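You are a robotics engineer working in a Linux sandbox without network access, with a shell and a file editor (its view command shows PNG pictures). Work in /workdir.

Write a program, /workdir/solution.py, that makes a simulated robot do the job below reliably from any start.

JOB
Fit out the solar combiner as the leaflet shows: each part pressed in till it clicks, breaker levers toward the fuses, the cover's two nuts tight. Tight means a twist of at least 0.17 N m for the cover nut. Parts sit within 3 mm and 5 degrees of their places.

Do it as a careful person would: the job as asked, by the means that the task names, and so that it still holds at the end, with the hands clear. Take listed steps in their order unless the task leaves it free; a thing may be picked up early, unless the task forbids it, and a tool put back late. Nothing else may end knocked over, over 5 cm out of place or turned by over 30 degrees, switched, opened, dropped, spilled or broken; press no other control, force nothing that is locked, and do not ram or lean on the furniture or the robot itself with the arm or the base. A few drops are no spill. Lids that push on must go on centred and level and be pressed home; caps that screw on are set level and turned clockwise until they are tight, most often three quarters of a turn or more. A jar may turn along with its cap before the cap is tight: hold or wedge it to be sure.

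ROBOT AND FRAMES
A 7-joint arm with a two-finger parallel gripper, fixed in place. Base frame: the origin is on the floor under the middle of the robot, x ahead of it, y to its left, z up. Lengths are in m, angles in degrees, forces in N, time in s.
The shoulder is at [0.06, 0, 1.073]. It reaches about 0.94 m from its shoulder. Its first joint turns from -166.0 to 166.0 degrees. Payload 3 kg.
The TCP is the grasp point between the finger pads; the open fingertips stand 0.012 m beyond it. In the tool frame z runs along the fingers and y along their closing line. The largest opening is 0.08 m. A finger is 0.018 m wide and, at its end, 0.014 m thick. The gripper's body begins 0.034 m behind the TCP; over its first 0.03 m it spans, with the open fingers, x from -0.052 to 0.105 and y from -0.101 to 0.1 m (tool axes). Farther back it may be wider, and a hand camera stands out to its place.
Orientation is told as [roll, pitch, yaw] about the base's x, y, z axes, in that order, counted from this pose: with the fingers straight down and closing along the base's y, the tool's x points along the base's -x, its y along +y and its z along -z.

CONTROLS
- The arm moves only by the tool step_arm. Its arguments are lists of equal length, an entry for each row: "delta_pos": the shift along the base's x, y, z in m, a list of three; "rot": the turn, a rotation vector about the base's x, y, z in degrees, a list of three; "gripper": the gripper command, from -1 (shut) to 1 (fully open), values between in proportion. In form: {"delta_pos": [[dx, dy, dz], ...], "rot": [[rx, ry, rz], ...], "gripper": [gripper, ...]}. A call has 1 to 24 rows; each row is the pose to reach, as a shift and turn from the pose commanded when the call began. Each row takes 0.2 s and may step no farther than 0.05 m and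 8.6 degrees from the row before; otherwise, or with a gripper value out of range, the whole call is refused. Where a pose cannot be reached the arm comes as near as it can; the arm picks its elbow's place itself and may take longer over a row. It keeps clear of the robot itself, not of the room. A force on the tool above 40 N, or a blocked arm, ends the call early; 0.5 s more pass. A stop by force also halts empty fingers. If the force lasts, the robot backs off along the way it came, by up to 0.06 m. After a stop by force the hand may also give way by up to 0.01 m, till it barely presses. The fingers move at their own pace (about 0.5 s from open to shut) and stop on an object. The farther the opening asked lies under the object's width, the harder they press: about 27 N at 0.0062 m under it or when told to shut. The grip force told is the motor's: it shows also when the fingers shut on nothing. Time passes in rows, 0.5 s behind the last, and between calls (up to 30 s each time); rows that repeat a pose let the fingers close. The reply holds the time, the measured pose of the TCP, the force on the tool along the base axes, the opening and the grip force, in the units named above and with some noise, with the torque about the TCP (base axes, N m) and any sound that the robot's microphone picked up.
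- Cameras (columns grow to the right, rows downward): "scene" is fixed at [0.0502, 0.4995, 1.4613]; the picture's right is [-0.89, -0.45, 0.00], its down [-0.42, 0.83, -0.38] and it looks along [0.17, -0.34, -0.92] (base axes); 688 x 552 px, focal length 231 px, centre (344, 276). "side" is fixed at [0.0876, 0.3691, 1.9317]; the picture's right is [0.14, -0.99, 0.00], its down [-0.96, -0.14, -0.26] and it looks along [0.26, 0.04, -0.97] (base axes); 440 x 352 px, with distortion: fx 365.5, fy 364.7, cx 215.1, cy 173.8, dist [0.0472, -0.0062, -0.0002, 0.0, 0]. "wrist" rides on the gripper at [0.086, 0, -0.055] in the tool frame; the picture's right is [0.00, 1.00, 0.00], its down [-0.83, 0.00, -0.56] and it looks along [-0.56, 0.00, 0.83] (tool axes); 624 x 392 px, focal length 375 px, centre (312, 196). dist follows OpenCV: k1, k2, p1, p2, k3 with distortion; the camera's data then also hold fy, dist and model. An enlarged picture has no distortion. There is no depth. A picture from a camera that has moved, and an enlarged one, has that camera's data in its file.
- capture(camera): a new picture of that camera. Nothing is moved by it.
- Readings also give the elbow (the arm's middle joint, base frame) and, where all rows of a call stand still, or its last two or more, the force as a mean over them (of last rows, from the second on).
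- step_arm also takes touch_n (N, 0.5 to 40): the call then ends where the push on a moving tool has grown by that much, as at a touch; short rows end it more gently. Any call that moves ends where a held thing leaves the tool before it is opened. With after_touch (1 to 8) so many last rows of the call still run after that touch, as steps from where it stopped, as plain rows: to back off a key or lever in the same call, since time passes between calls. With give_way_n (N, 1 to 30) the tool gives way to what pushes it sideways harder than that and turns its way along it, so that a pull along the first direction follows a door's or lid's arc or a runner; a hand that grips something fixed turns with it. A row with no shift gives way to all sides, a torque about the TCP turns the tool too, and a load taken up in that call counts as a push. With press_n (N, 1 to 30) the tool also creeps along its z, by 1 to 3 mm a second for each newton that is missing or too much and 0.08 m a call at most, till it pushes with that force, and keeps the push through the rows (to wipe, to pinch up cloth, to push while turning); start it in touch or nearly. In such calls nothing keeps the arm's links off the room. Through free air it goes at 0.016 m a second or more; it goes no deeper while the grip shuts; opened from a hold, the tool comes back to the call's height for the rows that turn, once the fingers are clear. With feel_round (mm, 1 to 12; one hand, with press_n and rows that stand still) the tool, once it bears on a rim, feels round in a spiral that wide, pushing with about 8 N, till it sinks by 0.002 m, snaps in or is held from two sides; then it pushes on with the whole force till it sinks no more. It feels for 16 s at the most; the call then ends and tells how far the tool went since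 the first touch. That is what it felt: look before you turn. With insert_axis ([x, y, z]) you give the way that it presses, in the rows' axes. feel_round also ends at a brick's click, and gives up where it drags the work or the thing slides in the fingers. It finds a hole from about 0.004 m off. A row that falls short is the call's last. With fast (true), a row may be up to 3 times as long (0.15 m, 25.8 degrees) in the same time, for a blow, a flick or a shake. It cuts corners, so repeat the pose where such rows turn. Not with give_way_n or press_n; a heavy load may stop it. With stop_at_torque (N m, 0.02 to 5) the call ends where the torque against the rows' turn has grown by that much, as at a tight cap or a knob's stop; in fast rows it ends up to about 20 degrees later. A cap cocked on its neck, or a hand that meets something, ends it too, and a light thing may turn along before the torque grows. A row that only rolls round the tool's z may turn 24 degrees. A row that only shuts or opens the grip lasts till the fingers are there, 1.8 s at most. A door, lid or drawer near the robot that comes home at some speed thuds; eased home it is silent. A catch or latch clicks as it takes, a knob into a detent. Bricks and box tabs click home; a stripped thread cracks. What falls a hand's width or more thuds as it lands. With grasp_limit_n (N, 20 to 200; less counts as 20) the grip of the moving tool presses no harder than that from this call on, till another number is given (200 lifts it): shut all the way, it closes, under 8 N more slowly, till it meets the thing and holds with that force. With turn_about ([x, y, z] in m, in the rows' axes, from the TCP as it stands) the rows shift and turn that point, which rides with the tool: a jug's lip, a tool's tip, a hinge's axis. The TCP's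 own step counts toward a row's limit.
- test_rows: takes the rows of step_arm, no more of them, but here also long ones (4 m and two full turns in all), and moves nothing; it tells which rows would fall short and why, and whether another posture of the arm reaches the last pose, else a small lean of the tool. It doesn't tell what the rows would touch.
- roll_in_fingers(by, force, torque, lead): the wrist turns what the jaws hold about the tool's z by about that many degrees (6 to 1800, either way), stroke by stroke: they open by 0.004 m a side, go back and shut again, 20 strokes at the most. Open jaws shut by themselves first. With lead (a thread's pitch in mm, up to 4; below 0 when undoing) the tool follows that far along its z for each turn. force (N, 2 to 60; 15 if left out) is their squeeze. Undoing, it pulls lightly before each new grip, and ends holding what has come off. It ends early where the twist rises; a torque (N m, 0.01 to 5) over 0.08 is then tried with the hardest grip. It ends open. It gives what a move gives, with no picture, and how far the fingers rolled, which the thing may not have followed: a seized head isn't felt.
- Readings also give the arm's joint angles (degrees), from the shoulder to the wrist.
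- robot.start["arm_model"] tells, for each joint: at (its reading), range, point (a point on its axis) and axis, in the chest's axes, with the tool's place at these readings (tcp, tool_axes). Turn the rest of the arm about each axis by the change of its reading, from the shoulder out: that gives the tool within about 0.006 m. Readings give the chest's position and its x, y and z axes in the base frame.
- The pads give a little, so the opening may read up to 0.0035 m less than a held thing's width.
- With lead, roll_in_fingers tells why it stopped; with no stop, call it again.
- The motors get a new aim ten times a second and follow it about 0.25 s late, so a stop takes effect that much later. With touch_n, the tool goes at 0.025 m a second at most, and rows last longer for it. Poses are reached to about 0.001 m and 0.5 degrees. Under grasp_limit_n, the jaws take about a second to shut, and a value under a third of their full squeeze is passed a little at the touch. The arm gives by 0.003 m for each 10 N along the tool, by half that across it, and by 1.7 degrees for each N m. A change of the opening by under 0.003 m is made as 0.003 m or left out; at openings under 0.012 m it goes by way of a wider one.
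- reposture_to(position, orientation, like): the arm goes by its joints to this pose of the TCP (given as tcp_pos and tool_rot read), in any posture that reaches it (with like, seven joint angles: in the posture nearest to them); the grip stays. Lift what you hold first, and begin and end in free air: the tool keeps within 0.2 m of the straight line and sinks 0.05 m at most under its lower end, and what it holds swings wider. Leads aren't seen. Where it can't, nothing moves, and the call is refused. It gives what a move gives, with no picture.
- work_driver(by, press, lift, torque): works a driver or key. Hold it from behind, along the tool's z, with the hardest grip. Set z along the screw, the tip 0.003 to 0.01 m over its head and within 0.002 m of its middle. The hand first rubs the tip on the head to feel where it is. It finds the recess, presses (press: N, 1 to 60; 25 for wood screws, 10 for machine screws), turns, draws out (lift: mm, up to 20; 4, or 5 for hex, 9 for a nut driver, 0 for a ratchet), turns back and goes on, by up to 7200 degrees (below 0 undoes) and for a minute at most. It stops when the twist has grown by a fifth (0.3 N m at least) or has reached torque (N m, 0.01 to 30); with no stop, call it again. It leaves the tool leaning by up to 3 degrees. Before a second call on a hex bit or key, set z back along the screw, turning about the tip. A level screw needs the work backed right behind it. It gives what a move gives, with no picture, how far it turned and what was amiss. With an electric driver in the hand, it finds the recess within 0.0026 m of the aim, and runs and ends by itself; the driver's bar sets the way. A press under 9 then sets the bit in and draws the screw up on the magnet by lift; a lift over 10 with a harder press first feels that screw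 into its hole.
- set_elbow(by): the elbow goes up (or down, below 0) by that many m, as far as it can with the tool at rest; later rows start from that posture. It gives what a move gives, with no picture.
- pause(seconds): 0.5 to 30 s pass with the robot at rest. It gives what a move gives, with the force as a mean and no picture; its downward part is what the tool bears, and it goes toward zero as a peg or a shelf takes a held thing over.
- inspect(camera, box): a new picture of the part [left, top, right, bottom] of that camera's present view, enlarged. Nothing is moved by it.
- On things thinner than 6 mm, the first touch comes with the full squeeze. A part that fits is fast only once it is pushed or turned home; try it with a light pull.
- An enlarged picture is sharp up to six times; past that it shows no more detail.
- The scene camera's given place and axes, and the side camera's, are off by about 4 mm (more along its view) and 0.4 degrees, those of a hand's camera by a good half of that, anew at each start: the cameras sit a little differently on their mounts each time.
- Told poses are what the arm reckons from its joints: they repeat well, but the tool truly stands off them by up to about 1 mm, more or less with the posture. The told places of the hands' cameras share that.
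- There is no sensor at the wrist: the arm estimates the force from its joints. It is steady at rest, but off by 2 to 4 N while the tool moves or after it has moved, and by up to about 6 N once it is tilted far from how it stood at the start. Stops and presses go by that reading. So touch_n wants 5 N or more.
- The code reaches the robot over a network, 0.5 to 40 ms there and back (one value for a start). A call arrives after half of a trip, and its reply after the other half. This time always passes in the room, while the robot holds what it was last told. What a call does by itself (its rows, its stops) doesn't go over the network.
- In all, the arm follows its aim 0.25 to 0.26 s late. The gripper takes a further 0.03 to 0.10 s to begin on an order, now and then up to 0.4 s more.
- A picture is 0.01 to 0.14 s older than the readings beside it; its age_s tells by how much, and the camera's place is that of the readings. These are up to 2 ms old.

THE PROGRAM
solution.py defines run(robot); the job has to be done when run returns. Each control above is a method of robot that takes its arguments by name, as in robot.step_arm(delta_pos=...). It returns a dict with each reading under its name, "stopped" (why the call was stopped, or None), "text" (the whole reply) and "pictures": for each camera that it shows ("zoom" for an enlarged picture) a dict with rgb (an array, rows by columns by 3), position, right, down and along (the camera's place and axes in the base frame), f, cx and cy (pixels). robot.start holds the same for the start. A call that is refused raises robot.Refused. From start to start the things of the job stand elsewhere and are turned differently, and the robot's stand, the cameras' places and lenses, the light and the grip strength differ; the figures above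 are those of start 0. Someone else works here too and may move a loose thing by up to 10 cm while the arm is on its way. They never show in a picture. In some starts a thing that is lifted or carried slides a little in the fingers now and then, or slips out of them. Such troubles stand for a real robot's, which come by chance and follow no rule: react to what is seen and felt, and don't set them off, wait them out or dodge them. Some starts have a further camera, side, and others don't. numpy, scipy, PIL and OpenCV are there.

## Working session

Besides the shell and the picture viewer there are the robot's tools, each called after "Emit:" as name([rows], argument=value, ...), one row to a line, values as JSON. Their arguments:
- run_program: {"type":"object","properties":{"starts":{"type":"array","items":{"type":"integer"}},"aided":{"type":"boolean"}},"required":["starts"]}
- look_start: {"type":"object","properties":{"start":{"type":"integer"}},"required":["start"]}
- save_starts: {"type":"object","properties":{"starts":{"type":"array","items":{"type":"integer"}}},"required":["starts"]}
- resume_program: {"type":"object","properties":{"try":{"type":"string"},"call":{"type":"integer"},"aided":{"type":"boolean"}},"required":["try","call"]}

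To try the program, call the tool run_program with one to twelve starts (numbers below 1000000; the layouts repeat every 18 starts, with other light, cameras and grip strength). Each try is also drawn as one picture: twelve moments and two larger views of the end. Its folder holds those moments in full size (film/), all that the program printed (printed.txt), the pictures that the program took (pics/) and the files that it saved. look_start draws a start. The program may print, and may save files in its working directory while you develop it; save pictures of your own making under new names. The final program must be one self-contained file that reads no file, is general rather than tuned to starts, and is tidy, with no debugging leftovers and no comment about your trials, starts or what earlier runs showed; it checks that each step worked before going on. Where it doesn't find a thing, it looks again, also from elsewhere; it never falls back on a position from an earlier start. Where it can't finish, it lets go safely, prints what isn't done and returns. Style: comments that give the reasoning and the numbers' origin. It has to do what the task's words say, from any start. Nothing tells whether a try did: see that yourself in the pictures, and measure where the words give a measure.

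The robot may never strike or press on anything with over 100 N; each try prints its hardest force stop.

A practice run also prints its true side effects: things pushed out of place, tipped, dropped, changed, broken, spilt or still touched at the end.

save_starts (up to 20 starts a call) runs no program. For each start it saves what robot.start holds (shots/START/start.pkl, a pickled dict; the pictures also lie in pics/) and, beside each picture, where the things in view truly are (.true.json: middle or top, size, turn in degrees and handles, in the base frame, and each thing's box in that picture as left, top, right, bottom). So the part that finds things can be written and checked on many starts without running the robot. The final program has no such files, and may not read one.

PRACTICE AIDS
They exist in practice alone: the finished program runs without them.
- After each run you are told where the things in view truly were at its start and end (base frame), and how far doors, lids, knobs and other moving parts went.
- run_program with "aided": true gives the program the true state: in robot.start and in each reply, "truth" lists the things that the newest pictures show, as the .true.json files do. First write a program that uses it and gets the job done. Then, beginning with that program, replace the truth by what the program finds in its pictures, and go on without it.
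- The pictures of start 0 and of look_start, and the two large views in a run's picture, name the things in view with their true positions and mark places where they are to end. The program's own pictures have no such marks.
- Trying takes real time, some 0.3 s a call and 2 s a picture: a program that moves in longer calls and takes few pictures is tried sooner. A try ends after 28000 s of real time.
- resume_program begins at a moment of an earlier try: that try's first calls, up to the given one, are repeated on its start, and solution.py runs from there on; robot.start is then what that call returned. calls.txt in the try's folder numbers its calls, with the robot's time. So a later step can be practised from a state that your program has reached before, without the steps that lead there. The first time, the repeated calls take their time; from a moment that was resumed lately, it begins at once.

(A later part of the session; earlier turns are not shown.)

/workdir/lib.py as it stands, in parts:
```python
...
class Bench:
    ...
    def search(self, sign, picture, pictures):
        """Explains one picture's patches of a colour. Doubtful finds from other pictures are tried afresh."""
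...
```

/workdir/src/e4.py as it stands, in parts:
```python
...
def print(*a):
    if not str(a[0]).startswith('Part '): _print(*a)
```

```bash
cd /workdir && cat src/g_arm.py; sed -n 295,335p src/j_job.py
```

```text
# ---------------------------------------------------------------- the arm

OPEN = 0.080
CAMERA = pose((0.086, 0, -0.055), np.array([[0, 1, 0], [-0.8267, 0, -0.5627], [-0.5627, 0, 0.8267]]).T)
WRIST_SIZE = np.array([624.0, 392.0])
WRIST_FOCUS = 375.0
PAD_MIDDLE, FINGERTIP = 3 * MM, 12 * MM  # beyond the TCP


@functools.lru_cache(None)
def _fingers(opening_mm):
    solids = []
    for side in both(1):
        def span(a, b):
            return sorted((side * (opening_mm / 2 + a), side * (opening_mm / 2 + b)))
        solids += [block(both(9), span(0, 14.5), (-6, 12)),  # pad, slanting shank and root
                   joined(block(both(9.5), span(7, 15), (-6, -5)), block(both(10.5), span(16, 26), (-24, -23))),
                   block(both(10.5), span(10, 26), (-35, -23))]
    return Shape(solids, solid_edges=False)


def fingers(opening):
    return _fingers(round(opening / MM))


# The rest of the hand in the tool frame: palm, housing, a block on one side, the camera and its bracket, the wrist.
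BODY = Shape([block(both(19), both(101), (-64, -34)), block(both(32), both(104), (-104, -60)),
              block((-52, -19), both(16), (-81, -45)), block((72, 105), both(14), (-85, -48)),
              block((19, 72), both(14), (-85, -55)), block(both(35), (-80, 103), (-140, -104)),
              round_bar(96, (-270, -104))], solid_edges=False)


class Arm:
    """Moves, grips and pictures, in terms of poses."""

    def __init__(self, robot):
        self.robot, self.chain = robot, Chain(robot.start)
        self.opening, self.mount = OPEN, np.eye(4)
        self.clicked, self.holding, self.jammed = False, False, False
        self.note(robot.start)

    def call(self, control, **arguments):
        """Works one of the robot's controls, and listens for a catch meanwhile."""
        try:
            reply = getattr(self.robot, control)(**arguments)
        except self.robot.Refused as refusal:
            raise Trouble(f'{control} was refused: {refusal}') from None
        self.clicked |= bool(re.search('heard:.*(snap|click)', reply.get('text', '')))
        return reply

    def note(self, reply):
        """Takes in the readings after a move."""
        axes = Rotation.from_euler('xyz', reply['tool_rot'], degrees=True).as_matrix()
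        self.pose = self.commanded = pose(reply['tcp_pos'], axes) @ FINGERS_DOWN
        self.width, self.joints = reply['width'], np.array(reply['joint angles'])
        if self.holding and (self.width < 3 * MM or 'left the tool' in (reply['stopped'] or '')):
            self.holding = False
            raise Trouble('the part slipped out of the fingers')
        return reply

    def follow(self, poses, **options):
        """Runs rows through these poses. Returns whether a stop that the options ask for ended them.

        Rows count from the pose last commanded. Taking the measured pose for it also takes out
        the arm's standing error; only where the hand presses on something do the two differ by more.
        """
        while poses:
            rows = poses[:20]  # these turn by less than half a turn
            reply = self.note(self.call(
                'step_arm', delta_pos=[(p[:3, 3] - self.commanded[:3, 3]).tolist() for p in rows],
                rot=[turn_between(self.commanded, p).tolist() for p in rows],
                gripper=[2 * self.opening / OPEN - 1] * len(rows), **options))
            if reply['stopped'] and not options:
                raise Trouble(reply['stopped'])
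            if reply['stopped'] or 'press_n' in options:
                return bool(reply['stopped'])
            short = re.search(r'out of reach\D*(\d+)', reply['text'])
            done = int(short[1]) if short else len(rows)
            distance, angle = apart(self.pose, rows[done - 1])
            if options and not short and 2 * MM < distance < 0.02:
                self.commanded = pose(rows[-1][:3, 3], self.pose[:3, :3])
            poses = poses[done:]
            if short and poses and distance < 0.015 and angle < 4:  # it only grazes the end of its reach on the way
                self.raise_elbow()
                poses = self.line(self.pose, poses[0]) + poses[1:]
            elif not options and (distance > 8 * MM or angle > 2):
                self.jammed = 'at its end' in reply['text']
                raise Trouble(f'the hand stopped {distance / MM:.0f} mm and {angle:.0f} degrees short')
        return False

    @staticmethod
    def line(start, goal, step=0.04, turn_step=7.0):
        distance, angle = apart(start, goal)
        count = max(1, int(np.ceil(max(distance / step, angle / turn_step))))
        v = np.radians(turn_between(start, goal))
        return [pose(start[:3, 3] + (goal[:3, 3] - start[:3, 3]) * k / count,
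                     Rotation.from_rotvec(v * k / count).as_matrix() @ start[:3, :3]) for k in range(1, count + 1)]

    def move(self, goal, step=0.04, turn_step=7.0, **options):
        """A straight move, `step` m in each 0.2 s."""
        return self.follow(self.line(self.pose, goal, step, turn_step), **options)

    def settle(self, goal):
        """Moves to a pose and takes out what is left of the error; the joints alone reach it to about 1 mm."""
        for _ in range(4):
            self.move(goal, 0.01)
            distance, angle = apart(self.pose, goal)
            if distance < 0.35 * MM and angle < 0.3:
                break

    def rise(self, by):
        """Moves straight up, or as near to that as the arm's reach allows."""
        goal = raised(self.pose, by)
        inward = (self.chain.shoulder - goal[:3, 3]) * (1, 1, 0)
        goals = [pose(share * inward) @ goal for share in np.linspace(0, 0.1, 11)]
        self.move(next((p for p in goals if self.chain.solve(p, spare=2.0) is not None), goal), 0.015)

    def raise_elbow(self):
        """Left to itself the elbow drifts sideways, which shortens the reach and lowers the forearm."""
        _, points, _ = self.chain.forward(self.joints)
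        elbow, wrist = points[[3, 5], :2] - self.chain.shoulder[:2]
        if abs(np.linalg.det([elbow, wrist])) > 0.09 * np.linalg.norm(wrist):
            self.note(self.call('set_elbow', by=0.15))

    @property
    def wound(self):
        """Close to the body the upper arm may roll over, and so may the forearm as the wrist passes through straight.

        Either leaves other joints near their ends.
        """
        return self.jammed or abs(self.joints[2]) > 90 or abs(self.joints[4]) > 110 and self.joints[5] < 0

    def unwind(self, goal):
        """Gets into the posture that the plans count on. That swings the hand by up to 0.2 m, so `goal` lies high."""
        poses = self.chain.stiff_wristed(self.joints, [at_height(self.pose, goal[2, 3] - 0.1)[:3, 3], goal[:3, 3]])
        try:
            self.follow([self.pose @ inverse(poses[0]) @ p for p in poses])
        except Trouble:
            if self.pose[2, 3] < goal[2, 3] - 0.18:
                raise
        orientation = Rotation.from_matrix((goal @ FINGERS_DOWN)[:3, :3]).as_euler('xyz', degrees=True)
        self.note(self.call('reposture_to', position=goal[:3, 3].tolist(), orientation=orientation.tolist(),
                            like=self.chain.solve(goal).tolist()))
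        self.jammed = False

    def set_opening(self, width):
        if apart(self.pose, self.commanded)[0] > 2 * MM:  # ease off first, or the freed hand would spring forward
            self.follow([self.pose] * 2)
        self.opening, self.holding = float(np.clip(width, 0, OPEN)), False
        try:
            self.follow([self.pose])
        except Trouble:  # one finger may meet the thing before the other, hard enough for a stop
            self.follow([self.pose])

    def picture(self, points=None, margin=0.01):
        """A hand-camera picture; with points, enlarged to just take them in."""
        zoom = None
        if points is not None:
            local = apply(inverse(self.pose @ CAMERA @ self.mount), points)
            pixels = local[:, :2] / np.maximum(local[:, 2:], 0.02) * WRIST_FOCUS + WRIST_SIZE / 2
            edge = margin * WRIST_FOCUS / max(local[:, 2].mean(), 0.02)
            low, high = np.clip(pixels.min(0) - edge, 0, WRIST_SIZE), np.clip(pixels.max(0) + edge, 0, WRIST_SIZE)
            share = max(((high - low) / WRIST_SIZE).max(), 1 / 5)
            if share < 0.85:
                low = np.clip((low + high - share * WRIST_SIZE) / 2, 0, (1 - share) * WRIST_SIZE)
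                zoom = np.r_[low, np.minimum(low + share * WRIST_SIZE, WRIST_SIZE)].tolist()
        reply = self.call('inspect', camera='wrist', box=zoom) if zoom else self.call('capture', camera='wrist')
        data = next(iter(reply['pictures'].values()))
        return Picture(data, self.mount, [(fingers(self.width), self.pose)])

    @staticmethod
    def viewpoint(target, yaw, distance, lean):
        """The tool pose from which the camera has `target` in the middle of its picture."""
        camera = tool_pose((0, 0, 0), yaw, lean) @ CAMERA
        return tool_pose(np.asarray(target) - camera[:3, 3] - distance * camera[:3, 2], yaw, lean)
        keep('grip', kind, tool @ grasp.taken, at)  # dev
        say('grip', round(first, 2), round(quality, 2), 'SLID' if moved else '', brief(inverse(grasp.taken) @ inverse(tool) @ at), miss(kind, at))  # dev
        grasp.grip = inverse(tool) @ at
        if moved:
            grasp.taken, grasp.slid = grasp.grip, True
        return quality

    def pick(self, thing, grasp):
        arm, kind = self.arm, thing.kind

        def backed_off(by):
            return kind.squared(thing.at) @ inverse(grasp.before) @ pose(by * grasp.way)

        arm.opening, self.place = grasp.opening, thing.middle
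        self.scout.go(backed_off(HOVER))
        picture = arm.picture()
        found = self.bench.remeasure(thing, [picture], credit=0.55)
        keep('hover', kind, thing.at, found[0] if found else thing.at)  # dev
        say('hover', found and (round(found[1], 2), brief(inverse(thing.at) @ found[0]), miss(kind, found[0])))  # dev
        if found and thing.view and self.bench.lies_otherwise(thing, picture):
            raise Trouble(f'the {kind.name} does not lie as it seemed to')
        if found and found[1] < 0.3:
            self.bench.things.remove(thing)
            raise Trouble(f'the {kind.name} is not where it was')
        if found:
            thing.at = found[0]
        if 'plug' in kind.name and thing.top_known:  # a second opinion, since it would go in upside down too
            top = thing.at[:3, 2]
            if find_top(thing, picture, self.bench.blockers(thing), 0.55) and thing.at[:3, 2] @ top < 0:
                raise Trouble(f'the {kind.name} is the other way up')
        tool = backed_off(0)
        if arm.move(tool, 0.005, touch_n=8) and apart(arm.pose, tool)[0] > 2.5 * MM:
            self.planner.barred.append(tool)
            raise Trouble(f'the fingers met something on the way to the {kind.name}')
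        arm.set_opening(0)
        # The pads give, so the opening reads up to 3.5 mm less than the width.
        if not grasp.width - 5 * MM < arm.width < grasp.across + 2 * MM:
            self.planner.barred.append(tool)
            raise Trouble(f'the fingers missed the {kind.name}')
        self.bench.things.remove(thing)
        self.scout.forget()
```

```bash
cd /workdir && grep -l "heard: pop" runs/*/trace.txt | wc -l; grep -c "heard: pop" runs/*/trace.txt | grep -v ':0' | tail -40; grep -oh "heard: [a-z ,]*" runs/*/trace.txt | sort | uniq -c; sed -n '/^STEPS/,/^]/p;/^class Step/,/^$/p' src/d_models.py; tail -50 src/d_models.py
```

```text
5
runs/028_start61/trace.txt:1
runs/028_start65/trace.txt:1
runs/028_start69/trace.txt:1
runs/033_start88/trace.txt:1
runs/037_start101/trace.txt:1
      5 heard: pop
   1284 heard: snap
     53 heard: thud
      1 heard: thud, thud
class Step:
    """One part and its place in the box (mm).

STEPS = ([Step(name, (x, POCKET_Y, FLOOR), 12, 5) for name, x in PLUG_POCKETS]
         + [Step('breaker', (x, POCKET_Y, FLOOR - 0.3), 12, 5, spins=(0,)) for x in BREAKER_POCKETS]
         + [Step('comb bar', (BREAKER_POCKETS[1], POCKET_Y + 31, FLOOR + 34.2), 10, 7.5, push=8, short=5.5, lean=46)]
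         + [Step(name, (x, CLIP_Y, FLOOR + 10.3), 16, 4) for name, x in FUSE_CLIPS]
         + [Step('fuse guard', (0, CLIP_Y, 5.7), 30, 4), Step('clear cover', (0, 0, 26.4), 9, 3, push=15)]
         + [Step('cover nut', (x, 0, 101), 10, 12, push=7, spins=range(0, 360, 30), lean=2) for x in POSTS])
    holds += [(Y, 66, (x, 0, z)) for end, z in ((50, 25), (58, 10), (58, 24)) for x in both(end)]
    return Kind('fuse guard', Shape(solids, spacing=4), ('orange', 60, (0, 0, 30)), rests, holds, ((0, 0, 52), X))


def _cover():  # only its handle shows well
    handle = block(both(49.8), both(15), (74, 94.5))
    shape = Shape([handle], [patch(both(45), both(14.5), 94.5, 'yellow')], 3)
    bulk = Shape([handle, block(both(124), both(101), (0, COVER_TOP))], solid_edges=False)
    return Kind('clear cover', shape, ('yellow', 36, (0, 0, 94.5)), [(UPRIGHT, 180)], [(Y, 30, (0, 0, 86))], bulk=bulk)


def _board():  # two tall ribs at one end; those between the fuses are low
    ribs = [block((x - 4, x + 4), both(29), (BOARD_TOP, 19)) for x in (76, 90)]
    shape = Shape([block(both(110), both(32), (0, BOARD_TOP), 'wood')], spacing=4)
    bulk = Shape([block(both(110), both(32), (0, 11))] + ribs, solid_edges=False)
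    return Kind('fuse board', shape, ('wood', 90, (50, 0, BOARD_TOP)), [(UPRIGHT, 360)], bulk=bulk)


BOARD_TOP, GUARD_TOP, COVER_TOP = 8.0, 33.4, 75.0
GUARD_GRIP = block(both(24.5), both(5), (GUARD_TOP, 51.8), 'orange')
GUARD_HANDLE = Shape([GUARD_GRIP], spacing=2)
KINDS = {kind.name: kind for kind in (_guard(), _cover(), _board(), _plug('red'), _plug('green'),
                                      _fuse('blue'), _fuse('yellow'), _breaker(), _nut(), _comb())}

# The leaflet leans back from its lower edge; in its frame y runs up the sheet and z stands out of it.
LEAFLET = Shape([block(both(210), (0, 328), (-6, 0))], solid_edges=False)
LEAFLET_LEAN = turn('x', 54)


class Step:
    """One part and its place in the box (mm).

    entry: how far above its seat it first meets the box. spins: the turns at which it fits.
    inside: the height above its seat under which it is known to have gone in. push: the force (N) to put it in with.
    short: how far above its seat the fingers must let go, to push it home from above afterwards.
    lean: how far the hand may lean meanwhile.
    """

    def __init__(self, name, place, entry, inside, push=26, spins=(0, 180), short=0.0, lean=25):
        self.kind, self.push, self.lean = KINDS[name], push, lean
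        self.entry, self.inside, self.short = entry * MM, inside * MM, short * MM
        self.seats = [pose(np.array(place) * MM) @ turn('z', spin) for spin in spins]


STEPS = ([Step(name, (x, POCKET_Y, FLOOR), 12, 5) for name, x in PLUG_POCKETS]
         + [Step('breaker', (x, POCKET_Y, FLOOR - 0.3), 12, 5, spins=(0,)) for x in BREAKER_POCKETS]
         + [Step('comb bar', (BREAKER_POCKETS[1], POCKET_Y + 31, FLOOR + 34.2), 10, 7.5, push=8, short=5.5, lean=46)]
         + [Step(name, (x, CLIP_Y, FLOOR + 10.3), 16, 4) for name, x in FUSE_CLIPS]
         + [Step('fuse guard', (0, CLIP_Y, 5.7), 30, 4), Step('clear cover', (0, 0, 26.4), 9, 3, push=15)]
         + [Step('cover nut', (x, 0, 101), 10, 12, push=7, spins=range(0, 360, 30), lean=2) for x in POSTS])
```

```bash
cd /workdir && for r in 028_start61 028_start65 028_start69 033_start88; do echo "=== $r"; grep -n "=====" runs/$r/trace.txt | awk -F: -v n=$(grep -n "heard: pop" runs/$r/trace.txt | cut -d: -f1) '$1<n' | tail -1; grep -B7 -A2 "heard: pop" runs/$r/trace.txt | cut -c1-230; done; grep -h "pop" runs/037_start101/calls.txt | head
```

```text
=== 028_start61
1270:## ===== 10 blue fuse 3275
## examined blue fuse [(np.float64(0.68), 'true-est [0.1, 1.7, -0.3] z 0.767 tilt 17')]
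## move blue fuse 5 0 14 True from [48.0, -53.0, 27.0]
[1237] t3354.7  (6, [-5.1, -6.4, -99.9])  z0.8475 F[2.7, -0.2, 2.0] M[-0.08, 0.35, -0.12] w0.0188 g0.0 ['stops so far: 2, the hardest at 40 N'] || p[0.3524, 0.3628, 0.8475] r[0.0, 0.2, 45.4] j[26, 12, 24, 144, -11, 26, 14]
[1238] capture pic 331
## hover None
[1239] t3358.2  (15, [0.3, 0.1, -74.2]) {'touch_n': 8} z0.7734 F[2.5, 2.3, 1.7] M[-0.35, 0.45, -0.08] w0.0188 g0.0 ['stops so far: 2, the hardest at 40 N'] || p[0.3527, 0.3629, 0.7734] r[0.0, 0.2, 45.4] j[32, 24, 15, 141, -22, 16,
[1240] t3359.2  (1, [0.0, 0.0, 0.0])  z0.7735 F[3.2, -0.8, 1.8] M[-0.19, 0.47, -0.07] w0.0128 g38.8 ['stops so far: 2, the hardest at 40 N'] || p[0.353, 0.3627, 0.7735] r[0.2, -0.2, 45.3] j[32, 24, 15, 141, -22, 16, 22]
[1241] t3360.5  (4, [0.0, -0.1, 25.0])  z0.7984 F[2.0, 0.6, 0.2] M[0.18, 0.49, -0.33] w0.0128 g39.1 ['heard: pop', 'stops so far: 2, the hardest at 40 N'] || p[0.3527, 0.363, 0.7984] r[0.3, -0.3, 45.4] j[30, 20, 18, 143, -19, 19, 
[1242] capture pic 332
## grip 0.92 0.92  [0.3, -0.6, -0.0][1.2, -0.0, -0.6] true-est [0.6, 1.0, -0.4] z 0.792 tilt 17
=== 028_start65
1562:## ===== 14 cover nut 2954
[1231] t2485.3  (1, [0.0, 0.0, 0.0])  z0.7599 F[-1.7, -0.3, -0.1] M[0.06, -0.26, 0.1] w0.0228 g35.6  || p[0.4644, 0.529, 0.7599] r[0.0, 0.1, 89.9] j[57, 47, -5, 98, 6, 36, -41]
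[1232] t2486.6  (4, [0.0, 0.0, 25.0])  z0.7848 F[-2.8, -0.5, -1.7] M[0.03, -0.48, 0.04] w0.0228 g35.8  || p[0.4642, 0.5287, 0.7848] r[0.0, 0.2, 89.9] j[57, 44, -5, 99, 5, 38, -40]
[1233] capture pic 415
## grip 0.45 0.89 SLID [0.4, 14.3, -2.1][45.8, -0.1, 0.0] true-est [0.4, 2.4, 5.0] z 0.776 tilt 91
## TROUBLE the cover nut has slid too far in the fingers
[1234] t2487.6  (2, [0.0, 0.0, 20.0])  z0.805 F[-1.0, -1.0, -0.8] M[0.11, -0.22, -0.03] w0.0228 g36.0  || p[0.4644, 0.5287, 0.805] r[0.0, 0.1, 89.9] j[57, 41, -5, 99, 5, 40, -40]
## LAYDOWN 45 [496.2, -139.9, 740.1][0.6, -0.7, -89.9]
[1235] t2492.0  (20, [96.1, -565.2, 56.8])  z0.8882 F[-0.7, -8.6, 2.8] M[0.07, -0.13, -0.23] w0.0228 g35.8 ['heard: pop', 'stops so far: 1, the hardest at 41 N', 'stopped in row 18: the force on the tool passed its limit at 41 N (
## TROUBLE stopped in row 18: the force on the tool passed its limit at 41 N (the readings are from after the stop); the commanded pose is now the measured one
[1236] t2492.9  (2, [0.0, 0.0, 20.0])  z0.9105 F[-0.9, -0.3, -2.1] M[0.09, 0.12, 0.04] w0.0228 g35.9 ['heard: snap', 'stops so far: 1, the hardest at 41 N'] || p[0.5973, 0.1089, 0.9105] r[-0.5, 26.0, 36.5] j[41, 28, -29, 106, 2, 7
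=== 028_start69
343:## ===== 3 breaker 598
## move breaker 0 0 45 True from [24.0, 40.0, 54.0]
[284] t549.4  (14, [-4.5, -6.8, -81.5])  z0.8922 F[1.8, 1.2, 0.8] M[-0.14, 0.04, 0.0] w0.067 g0.1  || p[0.4038, 0.5189, 0.8922] r[0.1, 0.1, 134.5] j[68, 26, -12, 111, 8, 44, -83]
[285] capture pic 91
## hover (np.float64(0.76), '[0.4, 0.5, -0.4][0.4, -0.2, 0.2]', 'true-est [-0.1, 0.3, -0.6] z 0.793 tilt 0')
[286] t553.1  (15, [0.3, -0.1, -75.4]) {'touch_n': 8} z0.8163 F[2.9, 0.9, 1.2] M[-0.16, 0.23, 0.13] w0.067 g0.0  || p[0.4037, 0.5192, 0.8163] r[0.0, 0.2, 134.9] j[67, 35, -11, 110, 10, 36, -85]
[287] t554.0  (2, [1.9, 2.5, -1.3])  z0.8154 F[2.5, -0.1, 0.4] M[-0.15, 0.25, -0.08] w0.067 g0.1  || p[0.4062, 0.5211, 0.8154] r[0.1, 0.2, 134.9] j[67, 35, -11, 110, 10, 36, -85]
[288] t555.2  (1, [2.5, 1.9, -0.9])  z0.8151 F[-17.0, -25.0, 12.1] M[0.36, 0.32, -0.22] w0.0448 g36.9  || p[0.402, 0.5173, 0.8151] r[0.8, 0.1, 134.9] j[67, 35, -11, 110, 10, 37, -85]
[289] t556.3  (3, [-4.0, -3.6, 24.7])  z0.8389 F[1.3, 0.8, -1.4] M[0.0, 0.16, -0.28] w0.0448 g37.0 ['heard: pop'] || p[0.4046, 0.5196, 0.8389] r[0.1, 0.2, 134.9] j[68, 32, -12, 111, 10, 38, -85]
[290] capture pic 92
## grip 0.85 0.85  [-0.6, 0.2, 1.4][0.7, -0.2, -0.2] true-est [0.7, 0.8, 0.7] z 0.817 tilt 0
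=== 033_start88
377:## ===== 5 breaker 472
## move breaker 20 11 45 True from [71.0, 41.0, 63.0]
[287] t539.5  (15, [7.4, 17.6, -75.9])  z0.9077 F[-1.3, -2.2, 0.1] M[0.35, -0.33, -0.03] w0.0666 g0.0  || p[0.4273, -0.4249, 0.9077] r[-2.0, 20.2, 32.8] j[-31, 18, -14, 122, -22, 46, -61]
[288] capture pic 85
## hover (np.float64(0.68), '[0.6, 0.4, -0.3][0.1, 0.1, 0.0]', 'true-est [-0.3, 0.6, 0.2] z 0.803 tilt 8')
## two views 0.63 0.63
[289] t543.6  (16, [-11.1, -8.7, -74.1]) {'touch_n': 8} z0.8341 F[0.0, -1.5, -0.7] M[0.24, -0.23, 0.02] w0.0666 g0.0  || p[0.4157, -0.434, 0.8341] r[-2.1, 19.7, 32.7] j[-32, 26, -15, 123, -23, 36, -60]
[290] t545.0  (1, [0.0, 0.0, 0.0])  z0.8343 F[0.4, -1.9, 0.2] M[0.34, -0.21, 0.0] w0.0445 g41.1  || p[0.4157, -0.434, 0.8343] r[-2.1, 19.8, 32.7] j[-32, 26, -15, 123, -23, 36, -60]
[291] t546.2  (3, [2.7, 2.2, 24.7])  z0.8586 F[0.4, 0.2, -3.4] M[0.11, -0.01, -0.02] w0.0445 g40.7 ['heard: pop'] || p[0.4189, -0.4317, 0.8586] r[-2.1, 19.7, 32.7] j[-32, 23, -15, 123, -23, 39, -60]
[292] capture pic 86
## grip 0.79 0.79  [-0.4, -0.1, -0.0][0.3, 0.2, -0.0] true-est [-0.8, 0.3, 0.3] z 0.828 tilt 8
```

```bash
cd /workdir && cat > t48.py <<'EOF'
import re,glob,sys,collections
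import numpy as np
out=collections.defaultdict(list)
for f in sorted(glob.glob('runs/0[23]*_start*/trace.txt')):
    if int(f[5:8])<24: continue
    step=None; last=None; grip=None;box=None
    for l in open(f):
        m=re.match(r'## ===== (\d+) (.*) \d+$',l)
        if m: step=int(m[1]); kind=m[2]
        if l.startswith('## grip'): grip=re.search(r'true-est \[(.*?)\]',l)
        if l.startswith('## down'):
            v=[float(x) for x in re.findall(r'-?\d+\.\d+',l)]
            out[step].append(dict(f=f[5:-10],down=v,click='True' in l,grip=grip and [float(x) for x in grip[1].split(',')],felt=None))
        if l.startswith('## FELT') and out[step]:
            out[step][-1]['felt']=([float(x) for x in re.findall(r'-?\d+\.\d+',l)],'True' in l)
for s in sorted(out):
    n=len(out[s]); fl=[o for o in out[s] if o['felt']]
    print(s,n,len(fl),sum(not o['felt'][1] for o in fl))
for s in (0,1,2,3,4,5):
    for o in out[s]:
        if o['felt']: print(s,o['f'],o['down'][:3],o['grip'],o['felt'])
EOF
python3 t48.py
```

```text
0 70 0 0
1 68 0 0
2 68 0 0
3 71 5 2
4 69 7 2
5 70 8 2
6 67 4 4
7 70 9 1
8 69 10 0
9 66 13 0
10 70 20 2
11 83 17 17
12 68 0 0
13 68 0 0
14 65 0 0
3 025_start56 [0.4, 0.3, 7.1] [-0.9, 0.6, -0.2] ([-2.7, 0.3, 1.1, 0.7, -2.1, 0.1], False)
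3 025_start59 [0.4, 0.7, 8.9] [-1.1, 0.2, 0.4] ([1.7, -1.2, -0.6, -0.0, -0.2, -0.2], True)
3 028_start69 [-0.5, 7.6, 9.5] [1.1, 0.8, 0.9] ([0.4, 6.5, 9.7, 0.4, -0.2, -1.0], False)
3 031_start74 [0.0, 0.2, 7.2] [-0.3, 0.4, -0.0] ([-0.7, 0.6, -0.9, 1.0, 0.8, -0.1], True)
3 031_start76 [0.2, -0.1, -0.2] [-0.3, 0.3, 0.5] ([0.5, -0.5, -0.0, 0.1, -0.2, -0.2], True)
4 024_start36 [-0.5, 0.7, 7.0] [-0.0, 0.1, 0.7] ([-0.4, 0.2, -0.1, 0.5, 0.2, -0.2], False)
4 025_start52 [-0.5, 0.3, 7.1] [-0.2, 0.6, -0.1] ([-0.5, -0.1, -0.2, 0.4, 0.6, 1.0], True)
4 031_start73 [-0.1, 0.2, 6.9] [0.2, 0.4, 0.5] ([-0.6, 0.3, -0.4, 0.6, 0.6, -0.4], True)
4 031_start79 [0.0, 0.3, 6.5] [-0.0, -0.6, 0.5] ([-0.5, 0.4, -0.7, 1.0, 0.8, -0.5], True)
4 033_start88 [0.1, -0.0, -1.6] [0.5, -0.0, 0.8] ([0.0, 0.1, -1.7, 0.2, -0.0, 0.2], True)
4 037_start101 [-0.2, 0.6, 7.5] [0.2, -0.5, 0.7] ([-1.4, 0.4, 1.0, 2.8, 3.0, -0.1], False)
4 037_start95 [-0.1, -0.1, 0.8] [-0.8, 0.3, 0.6] ([0.4, -0.2, -1.1, -0.1, -0.1, 0.2], True)
5 024_start40 [0.2, 0.9, 8.3] [-0.0, 0.3, -0.6] ([0.8, -0.1, -0.4, -0.2, 0.2, 0.0], True)
5 025_start48 [0.1, 0.5, 6.8] [0.7, 0.4, -0.0] ([1.5, 0.3, 1.1, 1.0, -0.3, 0.7], False)
5 025_start51 [0.4, 1.4, 8.7] [0.3, -0.1, 0.3] ([0.2, -0.4, -0.5, 0.0, 0.0, -0.2], True)
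5 025_start58 [-0.3, 0.5, 6.2] [0.2, -0.1, 1.0] ([-1.8, 0.5, -0.9, 0.8, 1.9, -0.3], True)
5 028_start67 [0.4, 0.2, 6.2] [0.2, 0.5, 0.9] ([-0.6, 0.3, -1.3, 0.4, 1.2, -0.4], True)
5 031_start82 [-0.2, 0.6, 6.6] [-0.5, 0.1, 0.3] ([-0.1, 0.5, -0.2, 0.8, 0.7, -0.4], True)
5 031_start83 [-0.1, 0.4, 6.6] [0.5, 0.2, -0.1] ([-0.7, 0.4, -0.5, 0.4, 1.0, -0.2], True)
5 037_start101 [0.3, 0.6, 6.5] [-0.6, 0.1, 0.3] ([-1.2, 0.0, 0.9, 2.3, -0.1, 0.8], False)
```

```bash
cd /workdir && cat src/x_dev.py; cat src/e4.py; sed -n '1,60p' src/d_models.py; grep -n "def _breaker" -A14 src/d_models.py; grep -n "POCKET\|FLOOR" src/d_models.py | head -30
```

```text
# ---- development wrapper (not in the final program)
import pickle, time
class Rec:
    def __init__(s, robot):
        s.r=robot; s.start=robot.start; s.Refused=robot.Refused; s.pics=[]; s.n=0; s.f=open('trace.txt','w'); s.truth=robot.start.get('truth'); s.last=robot.start
    def __getattr__(s,name):
        def call(**k):
            r=getattr(s.r,name)(**k); s.n+=1
            if r.get('truth'): s.truth=r['truth']
            if r.get('pictures') and name in('capture','inspect'):
                p=dict(next(iter(r['pictures'].values()))); p['rgb']=cv2.imencode('.jpg',p['rgb'],[cv2.IMWRITE_JPEG_QUALITY,96,cv2.IMWRITE_JPEG_SAMPLING_FACTOR,cv2.IMWRITE_JPEG_SAMPLING_FACTOR_444])[1]
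                p.update(call=s.n,truth=r.get('truth'),tcp_pos=s.last['tcp_pos'],tool_rot=s.last['tool_rot'],width=s.last['width'],camera=k.get('camera'))
                s.pics.append(p); s.f.write(f'[{s.n}] {name} pic {len(s.pics)-1}\n')
            elif 'tcp_pos' in r:
                s.last=r
                o={a:b for a,b in k.items() if a not in('delta_pos','rot','gripper')}
                extra=[l for l in r['text'].split('\n') if l.split(':')[0] not in ('t','tcp_pos','tool_rot','ft_force','moment','width','grip_force','joint angles','elbow','chest position','chest axes',"joints allow a turn about the tool's z of")]
                d=(len(k['delta_pos']),np.round(np.array(k['delta_pos'][-1])*1000,1).tolist()) if 'delta_pos' in k else ''
                s.f.write(f"[{s.n}] t{r['t']} {name.replace('step_arm','')} {d} {o or ''} z{r['tcp_pos'][2]} F{r['ft_force']} M{r['moment']} w{r['width']} g{r['grip_force']} {[e for e in extra if not e.startswith('mean force')] or ''} || p{r['tcp_pos']} r{r['tool_rot']} j{np.round(r['joint angles']).astype(int).tolist()}\n")
            else: s.f.write(f"[{s.n}] {name} {r.get('text')}\n")
            s.f.flush(); return r
        return call
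    def say(s,*a): s.f.write('## '+' '.join(str(x) for x in a)+'\n'); s.f.flush()
    def save(s,**k): pickle.dump(dict(pics=s.pics,fits=FITS,snaps=SNAPS,**k),open('log.pkl','wb'))

REC=None
NM={'blue string fuse':'blue fuse','yellow string fuse':'yellow fuse','circuit breaker':'breaker','red surge plug':'red plug','green surge plug':'green plug'}
def say(*a):
    if REC: REC.say(*a)
def brief(p): return str((p[:3,3]*1000).round(1).tolist())+str(Rotation.from_matrix(p[:3,:3]).as_rotvec(degrees=True).round(1).tolist())
def miss(kind,at):
    T=[t for t in (REC.truth or []) if NM.get(t['name'],t['name'])==kind.name]
    if not T: return ''
    c=apply(at,kind.bulk.middle); t=min(T,key=lambda t:np.linalg.norm(c-t['centre']))
    return 'true-est '+str(((np.array(t['centre'])-c)@REC.job.bench.box[:3,:3]*1000).round(1).tolist())+f" z {t['centre'][2]} tilt {t.get('tilt')}"
SNAPS=[]
def snap(thing,step):
    j=REC.job; B=j.bench; row=lambda t:(t.kind.name,t.at.copy(),t.score)
    SNAPS.append(dict(thing=B.things.index(thing),step=STEPS.index(step),things=[row(t) for t in B.things],fitted=[row(t) for t in B.fitted],leaflet=B.leaflet,ground=list(j.planner.ground)))
FITS=[]
def keep(what,kind,before,after):
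    if REC: FITS.append(dict(what=what,kind=kind and kind.name,before=before,after=after,pic=len(REC.pics)-1))
import traceback
_run=run; _do=Job.do; _init=Job.__init__; T0=time.time()
def do(self,steps):
    say('=====',len(self.bench.fitted),steps[0].kind.name,round(time.time()-T0)); return _do(self,steps)
def init(self,robot): _init(self,robot); REC.job=self
Job.do=do; Job.__init__=init
def run(robot):
    global REC
    REC=robot=Rec(robot)
    try: _run(robot)
    except Exception as e:
        say('END',traceback.format_exc()); print('END',repr(e)[:150])
    robot.save(box=REC.job.bench.box,mount=REC.job.arm.mount)
_print=print
def print(*a):
    if not str(a[0]).startswith('Part '): _print(*a)


# ---------------------------------------------------------------- the kit
# All sizes were measured in calibrated close-up pictures.
# The box's frame: origin on the bench under its middle, x toward the breakers, y to the rear.

FLOOR = 16.3  # the floor of the pockets, which is also the level of the colour marks
POCKET_Y, CLIP_Y = 40.0, -52.0
PLUG_POCKETS = (('red plug', -67.0), ('green plug', -45.5), ('red plug', -24.0))
BREAKER_POCKETS = (24.0, 45.5, 67.0)
FUSE_CLIPS = (('blue fuse', -48.0), ('yellow fuse', -16.0), ('yellow fuse', 16.0), ('blue fuse', 48.0))
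POSTS = (-103.0, 103.0)
POST_TOP, STUD_TOP, RIM_TOP = 95.5, 106.0, 33.0
BOX_HALF = np.array([124, 101]) * MM


def both(half):
    return -half, half


def _box():
    marks = [(x, CLIP_Y, 12.2, 24.2, kind.split()[0]) for kind, x in FUSE_CLIPS]
    marks += [(x, 8, 16.2, 10.2, kind.split()[0]) for kind, x in PLUG_POCKETS]
    pockets = [x for _, x in PLUG_POCKETS] + list(BREAKER_POCKETS)
    marks += [(x, POCKET_Y + dy, 6.2, 8.2, 'copper') for x in pockets for dy in both(13)]
    prints = [patch((x - w / 2, x + w / 2), (y - d / 2, y + d / 2), FLOOR, colour) for x, y, w, d, colour in marks]
    solids = [block(both(124), span, (0, RIM_TOP)) for span in ((-101, -93), (93, 101))]
    solids += [block(span, both(101), (0, RIM_TOP)) for span in ((-124, -116), (116, 124))]
    solids += [block(both(136), both(12), (0, 5)), block(both(60), (-113, -100), (0, 24))]  # fixing tabs, cable glands
    solids += [round_bar(16, (0, POST_TOP), centre=(x, 0)) for x in POSTS]
    solids += [round_bar(6, (POST_TOP, STUD_TOP), centre=(x, 0)) for x in POSTS]
    for centre, half in ((-45.5, 23), (45.5, 39.5)):  # the pockets' walls
        y, z = (POCKET_Y - half - 1.5, POCKET_Y + half + 1.5), (0, FLOOR + 11)
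        solids += [block((x - 1.5, x + 1.5), y, z) for x in centre + 21.5 * np.arange(-1.5, 2)]
        solids += [block((centre - 33, centre + 33), (e - 1, e + 1), z) for e in (POCKET_Y - half, POCKET_Y + half)]
    for side in both(1):  # the clips' leaves and end stops
        y = sorted(CLIP_Y + side * np.array([15, 26]))
        solids += [block((x + dx - 1.5, x + dx + 1.5), y, (FLOOR, FLOOR + 19), 'copper')
                   for _, x in FUSE_CLIPS for dx in both(8.5)]
        solids += [block(both(56), sorted(CLIP_Y + side * np.array([26.5, 29])), (FLOOR, FLOOR + 17), 'copper')]
    solids += [block(both(82), (-3, 83), (0, FLOOR - 0.5)), block(both(64), (-82, -22), (0, FLOOR - 0.5))]
    solids += [block(both(116), both(93), (0, 6))]
    return Shape(solids, prints, solid_edges=False)


BOX = _box()


class Kind:
    """A sort of loose thing. All its measures are given in mm.

    sign: the colour that gives it away, about how wide that patch is and where its middle lies.
    rests: the ways it can lie, likeliest first, each with the turn about the vertical after which it looks the same.
    holds: the line along which the fingers close, the width there and where the pads' middle goes; best first.
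    top: where the shut fingers can push it down, and the line along which they then lie side by side.
    bulk: the room that it takes up, where that is more than what shows in pictures.
    glint: a sign for use inside the box, where its own would not stand out.
    """

    def __init__(self, name, shape, sign, rests, holds=(), top=None, bulk=None, glint=None):
127:def _breaker():  # the lever is on its -y side, the hole for the comb on its +y side
128-    solids = [block(both(9), both(39), (0, 44.5), 'pale', (1.8, 0)), block(both(9), both(22.5), (44.5, 67), 'pale'),
129-              block(both(5.8), (-16.3, -7.2), (67, 74), 'blue', (0, 0.6))]
130-    rests = [(UPRIGHT, 360), (ON_LEFT, 360), (ON_RIGHT, 360)]
131-    holds = [(Y, 45, (0, 0, 58)), (Y, 45, (0, 0, 63)), (X, 18, (0, 0, 57)), (Z, 67, (0, 9, 33))]
132-    holds += [(Z, 44.5, (0, y, 22)) for y in both(33)]
133-    shape = Shape(solids, [disc(6.5, 0, 31, 44.5)])
134-    return Kind('breaker', shape, ('blue', 7, (0, -12, 71)), rests, holds, ((0, 9, 67), Y))
135-
136-
137-def _comb():
138-    solids = [block(both(28.8), both(6), (10, 23.3), 'dark'), block(both(9.75), both(5.9), (23.3, 43), 'dark')]
139-    solids += [round_bar(4, (0.5, 10), centre=(x, 0)) for x in (-21.5, 0, 21.5)]
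140-    stripes = [patch(both(27.5), y, (11.5, 15.9), 'copper', (0, np.sign(y), 0)) for y in both(6)]
141-    holds = [(X, 19.5, (0, 0, z)) for z in (41, 35)] + [(X, 58, (0, 0, 17)), (Z, 43, (0, 0, 21.5)), (Y, 12, (0, 0, 33))]
7:FLOOR = 16.3  # the floor of the pockets, which is also the level of the colour marks
8:POCKET_Y, CLIP_Y = 40.0, -52.0
9:PLUG_POCKETS = (('red plug', -67.0), ('green plug', -45.5), ('red plug', -24.0))
10:BREAKER_POCKETS = (24.0, 45.5, 67.0)
23:    marks += [(x, 8, 16.2, 10.2, kind.split()[0]) for kind, x in PLUG_POCKETS]
24:    pockets = [x for _, x in PLUG_POCKETS] + list(BREAKER_POCKETS)
25:    marks += [(x, POCKET_Y + dy, 6.2, 8.2, 'copper') for x in pockets for dy in both(13)]
26:    prints = [patch((x - w / 2, x + w / 2), (y - d / 2, y + d / 2), FLOOR, colour) for x, y, w, d, colour in marks]
33:        y, z = (POCKET_Y - half - 1.5, POCKET_Y + half + 1.5), (0, FLOOR + 11)
35:        solids += [block((centre - 33, centre + 33), (e - 1, e + 1), z) for e in (POCKET_Y - half, POCKET_Y + half)]
38:        solids += [block((x + dx - 1.5, x + dx + 1.5), y, (FLOOR, FLOOR + 19), 'copper')
40:        solids += [block(both(56), sorted(CLIP_Y + side * np.array([26.5, 29])), (FLOOR, FLOOR + 17), 'copper')]
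41:    solids += [block(both(82), (-3, 83), (0, FLOOR - 0.5)), block(both(64), (-82, -22), (0, FLOOR - 0.5))]
201:STEPS = ([Step(name, (x, POCKET_Y, FLOOR), 12, 5) for name, x in PLUG_POCKETS]
202:         + [Step('breaker', (x, POCKET_Y, FLOOR - 0.3), 12, 5, spins=(0,)) for x in BREAKER_POCKETS]
203:         + [Step('comb bar', (BREAKER_POCKETS[1], POCKET_Y + 31, FLOOR + 34.2), 10, 7.5, push=8, short=5.5, lean=46)]
204:         + [Step(name, (x, CLIP_Y, FLOOR + 10.3), 16, 4) for name, x in FUSE_CLIPS]
```

```bash
cd /workdir && cat >> t48.py <<'EOF'
print()
for s in range(12):
    a=np.array([o['down'] for o in out[s] if not o['felt'] and len(o['down'])==6])
    b=np.array([o['down'] for o in out[s] if o['felt'] and len(o['down'])==6])
    g=np.array([o['grip'] for o in out[s] if not o['felt'] and o['grip']])
    print(s,'ok',np.median(a,0).round(2),a.std(0).round(2),'| grip',g.mean(0).round(2),'| felt',len(b) and np.median(b,0).round(2))
EOF
python3 t48.py | tail -13; grep -A3 "^\[215\]\|^\[216\]\|^\[248\]" runs/037_start101/trace.txt | grep -v "^##" | cut -c1-700 | head -12
```

```text
0 ok [ 0.   0.  -0.8  0.   0.   0. ] [0.34 0.19 0.57 0.12 0.2  0.16] | grip [ 0.65 -0.08  0.28] | felt 0
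1 ok [ 0.1   0.   -0.3   0.   -0.05  0.  ] [0.31 0.17 0.41 0.12 0.22 0.2 ] | grip [ 0.86 -0.03  0.09] | felt 0
2 ok [ 0.   0.  -0.7  0.   0.   0. ] [0.32 0.19 0.44 0.13 0.19 0.17] | grip [ 0.63 -0.15  0.34] | felt 0
3 ok [ 0.05 -0.1  -0.45  0.1   0.   -0.1 ] [0.27 0.19 0.25 0.12 0.14 0.15] | grip [0.12 0.08 0.53] | felt [ 0.2  0.3  7.2  0.5 -0.2  0.1]
4 ok [ 0.1 -0.1 -0.5  0.1  0.   0. ] [0.27 0.21 0.27 0.11 0.13 0.17] | grip [0.08 0.04 0.45] | felt [-0.1  0.3  6.9  0.   0.   0.1]
5 ok [ 0.2  -0.1  -0.45  0.2   0.    0.  ] [0.28 0.19 0.49 0.11 0.16 0.16] | grip [0.02 0.13 0.53] | felt [ 0.15  0.55  6.6   0.35 -0.05 -0.1 ]
6 ok [ 0.   0.1  5.5 -0.1  0.   0. ] [0.4  0.5  0.42 0.18 0.17 0.16] | grip [0.03 0.18 0.18] | felt [-0.05  3.3   9.8   0.    0.   -0.1 ]
7 ok [-0.1 -0.5 -0.2 -0.2  0.   0. ] [0.2  0.66 0.39 0.3  0.19 0.18] | grip [-0.03  0.22  0.32] | felt [-0.1  0.   2.  -0.2  0.1  0. ]
8 ok [-0.1 -0.4 -0.1 -0.2  0.   0. ] [0.18 0.73 0.64 0.24 0.18 0.18] | grip [-0.   -0.06  0.32] | felt [-0.05  0.05  2.1  -0.2   0.1   0.  ]
9 ok [ 0.  -0.6 -0.1  0.   0.  -0.1] [0.22 0.83 0.48 0.18 0.17 0.18] | grip [ 0.03 -0.61  0.31] | felt [ 0.  -0.2  2.5 -0.3  0.  -0.1]
10 ok [ 0.  -0.8 -0.2  0.   0.   0. ] [0.23 0.67 0.4  0.19 0.17 0.13] | grip [-0.03 -0.44  0.26] | felt [ 0.   -0.1   2.4  -0.25  0.05 -0.1 ]
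11 ok [ 0.    0.05  0.1  -0.1   0.    0.  ] [0.3  0.56 0.34 0.25 0.15 0.14] | grip [-0.01 -0.04  0.2 ] | felt [-0.5  5.4 15.2  0.4  1.1  0.3]
[215] t357.4  (14, [0.1, 0.3, -27.1]) {'touch_n': 26} z0.8253 F[-0.9, -0.1, -1.5] M[-0.02, 0.0, 0.01] w0.0445 g39.6 ["stopped in row 11: the force on the tool changed by as much as was asked; the commanded pose now lies on the row's line, as far along as the tool got"] || p[0.6509, 0.06, 0.8253] r[0.4, 0.0, 90.1] j[15, 30, -9, 117, 8, 34, -90]
[216] t374.9  (5, [0.0, 0.0, 0.0]) {'press_n': 30, 'feel_round': 2.5, 'insert_axis': [0, 0, -1]} z0.8186 F[2.2, -1.2, 5.9] M[0.17, 0.29, -0.42] w0.0445 g40.4 ['the tool went since the first touch: [-0.0031, -0.0022, 0.0004]'] || p[0.6477, 0.0579, 0.8186] r[-2.4, -3.0, 90.1] j[10, 29, -5, 120, 10, 28, -93]
[217] t376.3  (1, [0.0, 0.0, 0.0])  z0.8184 F[-1.2, -0.8, -1.5] M[0.1, 0.01, -0.16] w0.0546 g0.1  || p[0.6476, 0.0579, 0.8184] r[-2.4, -3.0, 90.0] j[10, 29, -5, 120, 10, 28, -93]
[218] t377.9  (5, [0.0, 0.0, 60.0])  z0.8745 F[-0.5, -0.2, -1.0] M[0.1, -0.03, 0.06] w0.0546 g0.1  || p[0.6455, 0.0586, 0.8745] r[-2.4, -3.0, 90.5] j[11, 22, -5, 121, 8, 34, -92]
--
[248] t435.1  (5, [0.0, 0.0, 0.0]) {'press_n': 30, 'feel_round': 2.5, 'insert_axis': [0, 0, -1]} z0.8188 F[0.9, -9.6, 6.6] M[-0.21, -0.22, -1.07] w0.0445 g40.3 ['the tool went since the first touch: [-0.0026, 0.0014, 0.0002]'] || p[0.6478, 0.0396, 0.8188] r[-2.2, 0.4, 91.0] j[16, 30, -11, 120, 10, 29, -94]
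[249] t436.0  (1, [0.0, 0.0, 0.0])  z0.8143 F[2.2, -1.1, 0.8] M[0.19, -0.2, 0.07] w0.0552 g1.2  || p[0.6457, 0.0449, 0.8143] r[-1.6, 0.2, 93.3] j[15, 30, -10, 120, 10, 29, -96]
[250] t436.8  (1, [0.0, 0.0, 0.0])  z0.8143 F[2.1, -1.4, 0.6] M[0.21, -0.21, 0.07] w0.0552 g1.5  || p[0.6457, 0.0449, 0.8143] r[-1.6, 0.1, 93.4] j[15, 30, -10, 120, 10, 29, -96]
```

```bash
cd /workdir && cp solution.py /tmp/sol_dev.py && cat > solution.py <<'EOF'
def run(robot):
    def show(r):
        ex=[l for l in r['text'].split('\n') if l.startswith(('heard','stopped','the tool'))]
        print(r['tcp_pos'],r['tool_rot'],r['ft_force'],r['moment'],ex)
    r=robot.step_arm(delta_pos=[[0,0,-0.002*k] for k in (1,2,3)],rot=[[0,0,0]]*3,gripper=[-1]*3); show(r)
    for i in range(14):
        r=robot.step_arm(delta_pos=[[0,0,-0.0015]],rot=[[0,0,0]],gripper=[-1]); show(r)
        if r['stopped'] or 'heard' in r['text']: break
EOF
```

```text
(no output)
```

Emit:
resume_program(try="037_start101", call=214)

```text
start 101: the program ran to its end; ended at 363 s after 11 calls; force stops 0; side effects: comb breaker1 is still touched; picture: runs/038_start101/film.png
truly, at the start (base frame, m): clear cover middle [0.676, -0.212, 0.787], turned 77.0 degrees; blue string fuse middle [0.549, 0.483, 0.755], turned -87.0 degrees; yellow string fuse middle [0.551, 0.443, 0.755], turned -87.0 degrees; yellow string fuse middle [0.556, 0.363, 0.755], turned -87.0 degrees; blue string fuse middle [0.553, 0.403, 0.755], turned -87.0 degrees; fuse guard middle [0.799, 0.414, 0.766], turned -133.0 degrees; red surge plug middle [0.458, 0.531, 0.749], turned 139.0 degrees; circuit breaker middle [0.451, -0.072, 0.777], turned -90.0 degrees; green surge plug middle [0.644, 0.584, 0.749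], turned -102.0 degrees; circuit breaker middle [0.472, -0.189, 0.777], turned -89.0 degrees; red surge plug middle [0.665, 0.329, 0.749], turned -179.0 degrees; circuit breaker middle [0.479, -0.234, 0.777], turned -83.0 degrees; comb bar middle [0.749, 0.278, 0.746], turned 11.0 degrees; cover nut middle [0.451, 0.459, 0.752], turned 170.0 degrees; cover nut middle [0.481, 0.402, 0.752], turned -77.0 degrees
truly, at the end (base frame, m): clear cover middle [0.676, -0.212, 0.787], turned 77.0 degrees; blue string fuse middle [0.549, 0.483, 0.755], turned -87.0 degrees; yellow string fuse middle [0.551, 0.443, 0.755], turned -87.0 degrees; yellow string fuse middle [0.556, 0.363, 0.755], turned -87.0 degrees; blue string fuse middle [0.553, 0.403, 0.755], turned -87.0 degrees; fuse guard middle [0.799, 0.414, 0.766], turned -133.0 degrees; red surge plug middle [0.65, 0.129, 0.783], turned 90.0 degrees; circuit breaker middle [0.65, 0.081, 0.793], turned -90.0 degrees; green surge plug middle [0.65, 0.149, 0.783], turned -90.0 degrees; circuit breaker middle [0.65, 0.06, 0.793], turned -90.0 degrees; red surge plug middle [0.65, 0.172, 0.783], turned 90.0 degrees; circuit breaker middle [0.479, -0.234, 0.777], turned -83.0 degrees; comb bar middle [0.749, 0.278, 0.746], turned 11.0 degrees; cover nut middle [0.451, 0.459, 0.752], turned 170.0 degrees; cover nut middle [0.481, 0.402, 0.752], turned -77.0 degrees; leaflet middle [0.919, 0.101, 0.873], turned -91.0 degrees
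[0.6511, 0.0602, 0.8278] [0.3, 0.0, 90.1] [-1.0, -0.3, -1.0] [-0.05, 0.01, 0.16] []
[0.6509, 0.0602, 0.8258] [0.3, 0.0, 90.1] [-1.0, -1.0, -1.2] [-0.08, 0.01, 0.18] []
[0.6507, 0.0602, 0.8256] [0.3, 0.0, 90.1] [-2.5, -1.4, 1.5] [-0.04, -0.02, 0.18] []
[0.6506, 0.0601, 0.8255] [0.2, 0.0, 90.2] [-4.1, -1.7, 6.4] [-0.03, -0.04, 0.19] []
[0.6506, 0.0601, 0.8255] [0.1, 0.0, 90.2] [-5.1, -1.8, 8.6] [-0.04, 0.04, 0.23] []
[0.6506, 0.0601, 0.8254] [0.1, 0.0, 90.2] [-6.1, -1.9, 10.6] [-0.04, 0.0, 0.22] []
[0.6505, 0.0601, 0.8254] [0.1, 0.0, 90.2] [-8.0, -2.1, 14.9] [-0.07, 0.01, 0.23] []
[0.6505, 0.0601, 0.8254] [0.1, 0.0, 90.2] [-9.0, -2.2, 17.0] [-0.07, 0.01, 0.23] []
[0.6504, 0.0601, 0.8253] [0.0, 0.0, 90.2] [-10.9, -2.4, 21.4] [-0.08, -0.02, 0.25] []
[0.6502, 0.06, 0.825] [-0.5, 0.0, 90.1] [-13.3, -2.1, 23.6] [-0.11, -0.3, 0.19] []
[0.6502, 0.0596, 0.8168] [0.3, 0.0, 90.1] [-4.7, -2.9, 11.3] [-0.12, 0.04, -0.03] ['heard: snap']
```

```bash
cd /workdir && cat > solution.py <<'EOF'
def run(robot):
    def show(r):
        ex=[l for l in r['text'].split('\n') if l.startswith(('heard','stopped','the tool'))]
        print(r['tcp_pos'],r['tool_rot'],r['ft_force'],r['moment'],r['width'],ex)
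    show(robot.start)
    z=lambda n,g=-1:dict(delta_pos=[[0,0,0]]*n,rot=[[0,0,0]]*n,gripper=[g]*n)
    show(robot.step_arm(**z(3)))
    for i in range(3):
        show(robot.step_arm(**z(5),give_way_n=2))
    show(robot.step_arm(**z(2,0.375)))
    show(robot.step_arm(**z(2,0.375)))
EOF
```

```text
(no output)
```

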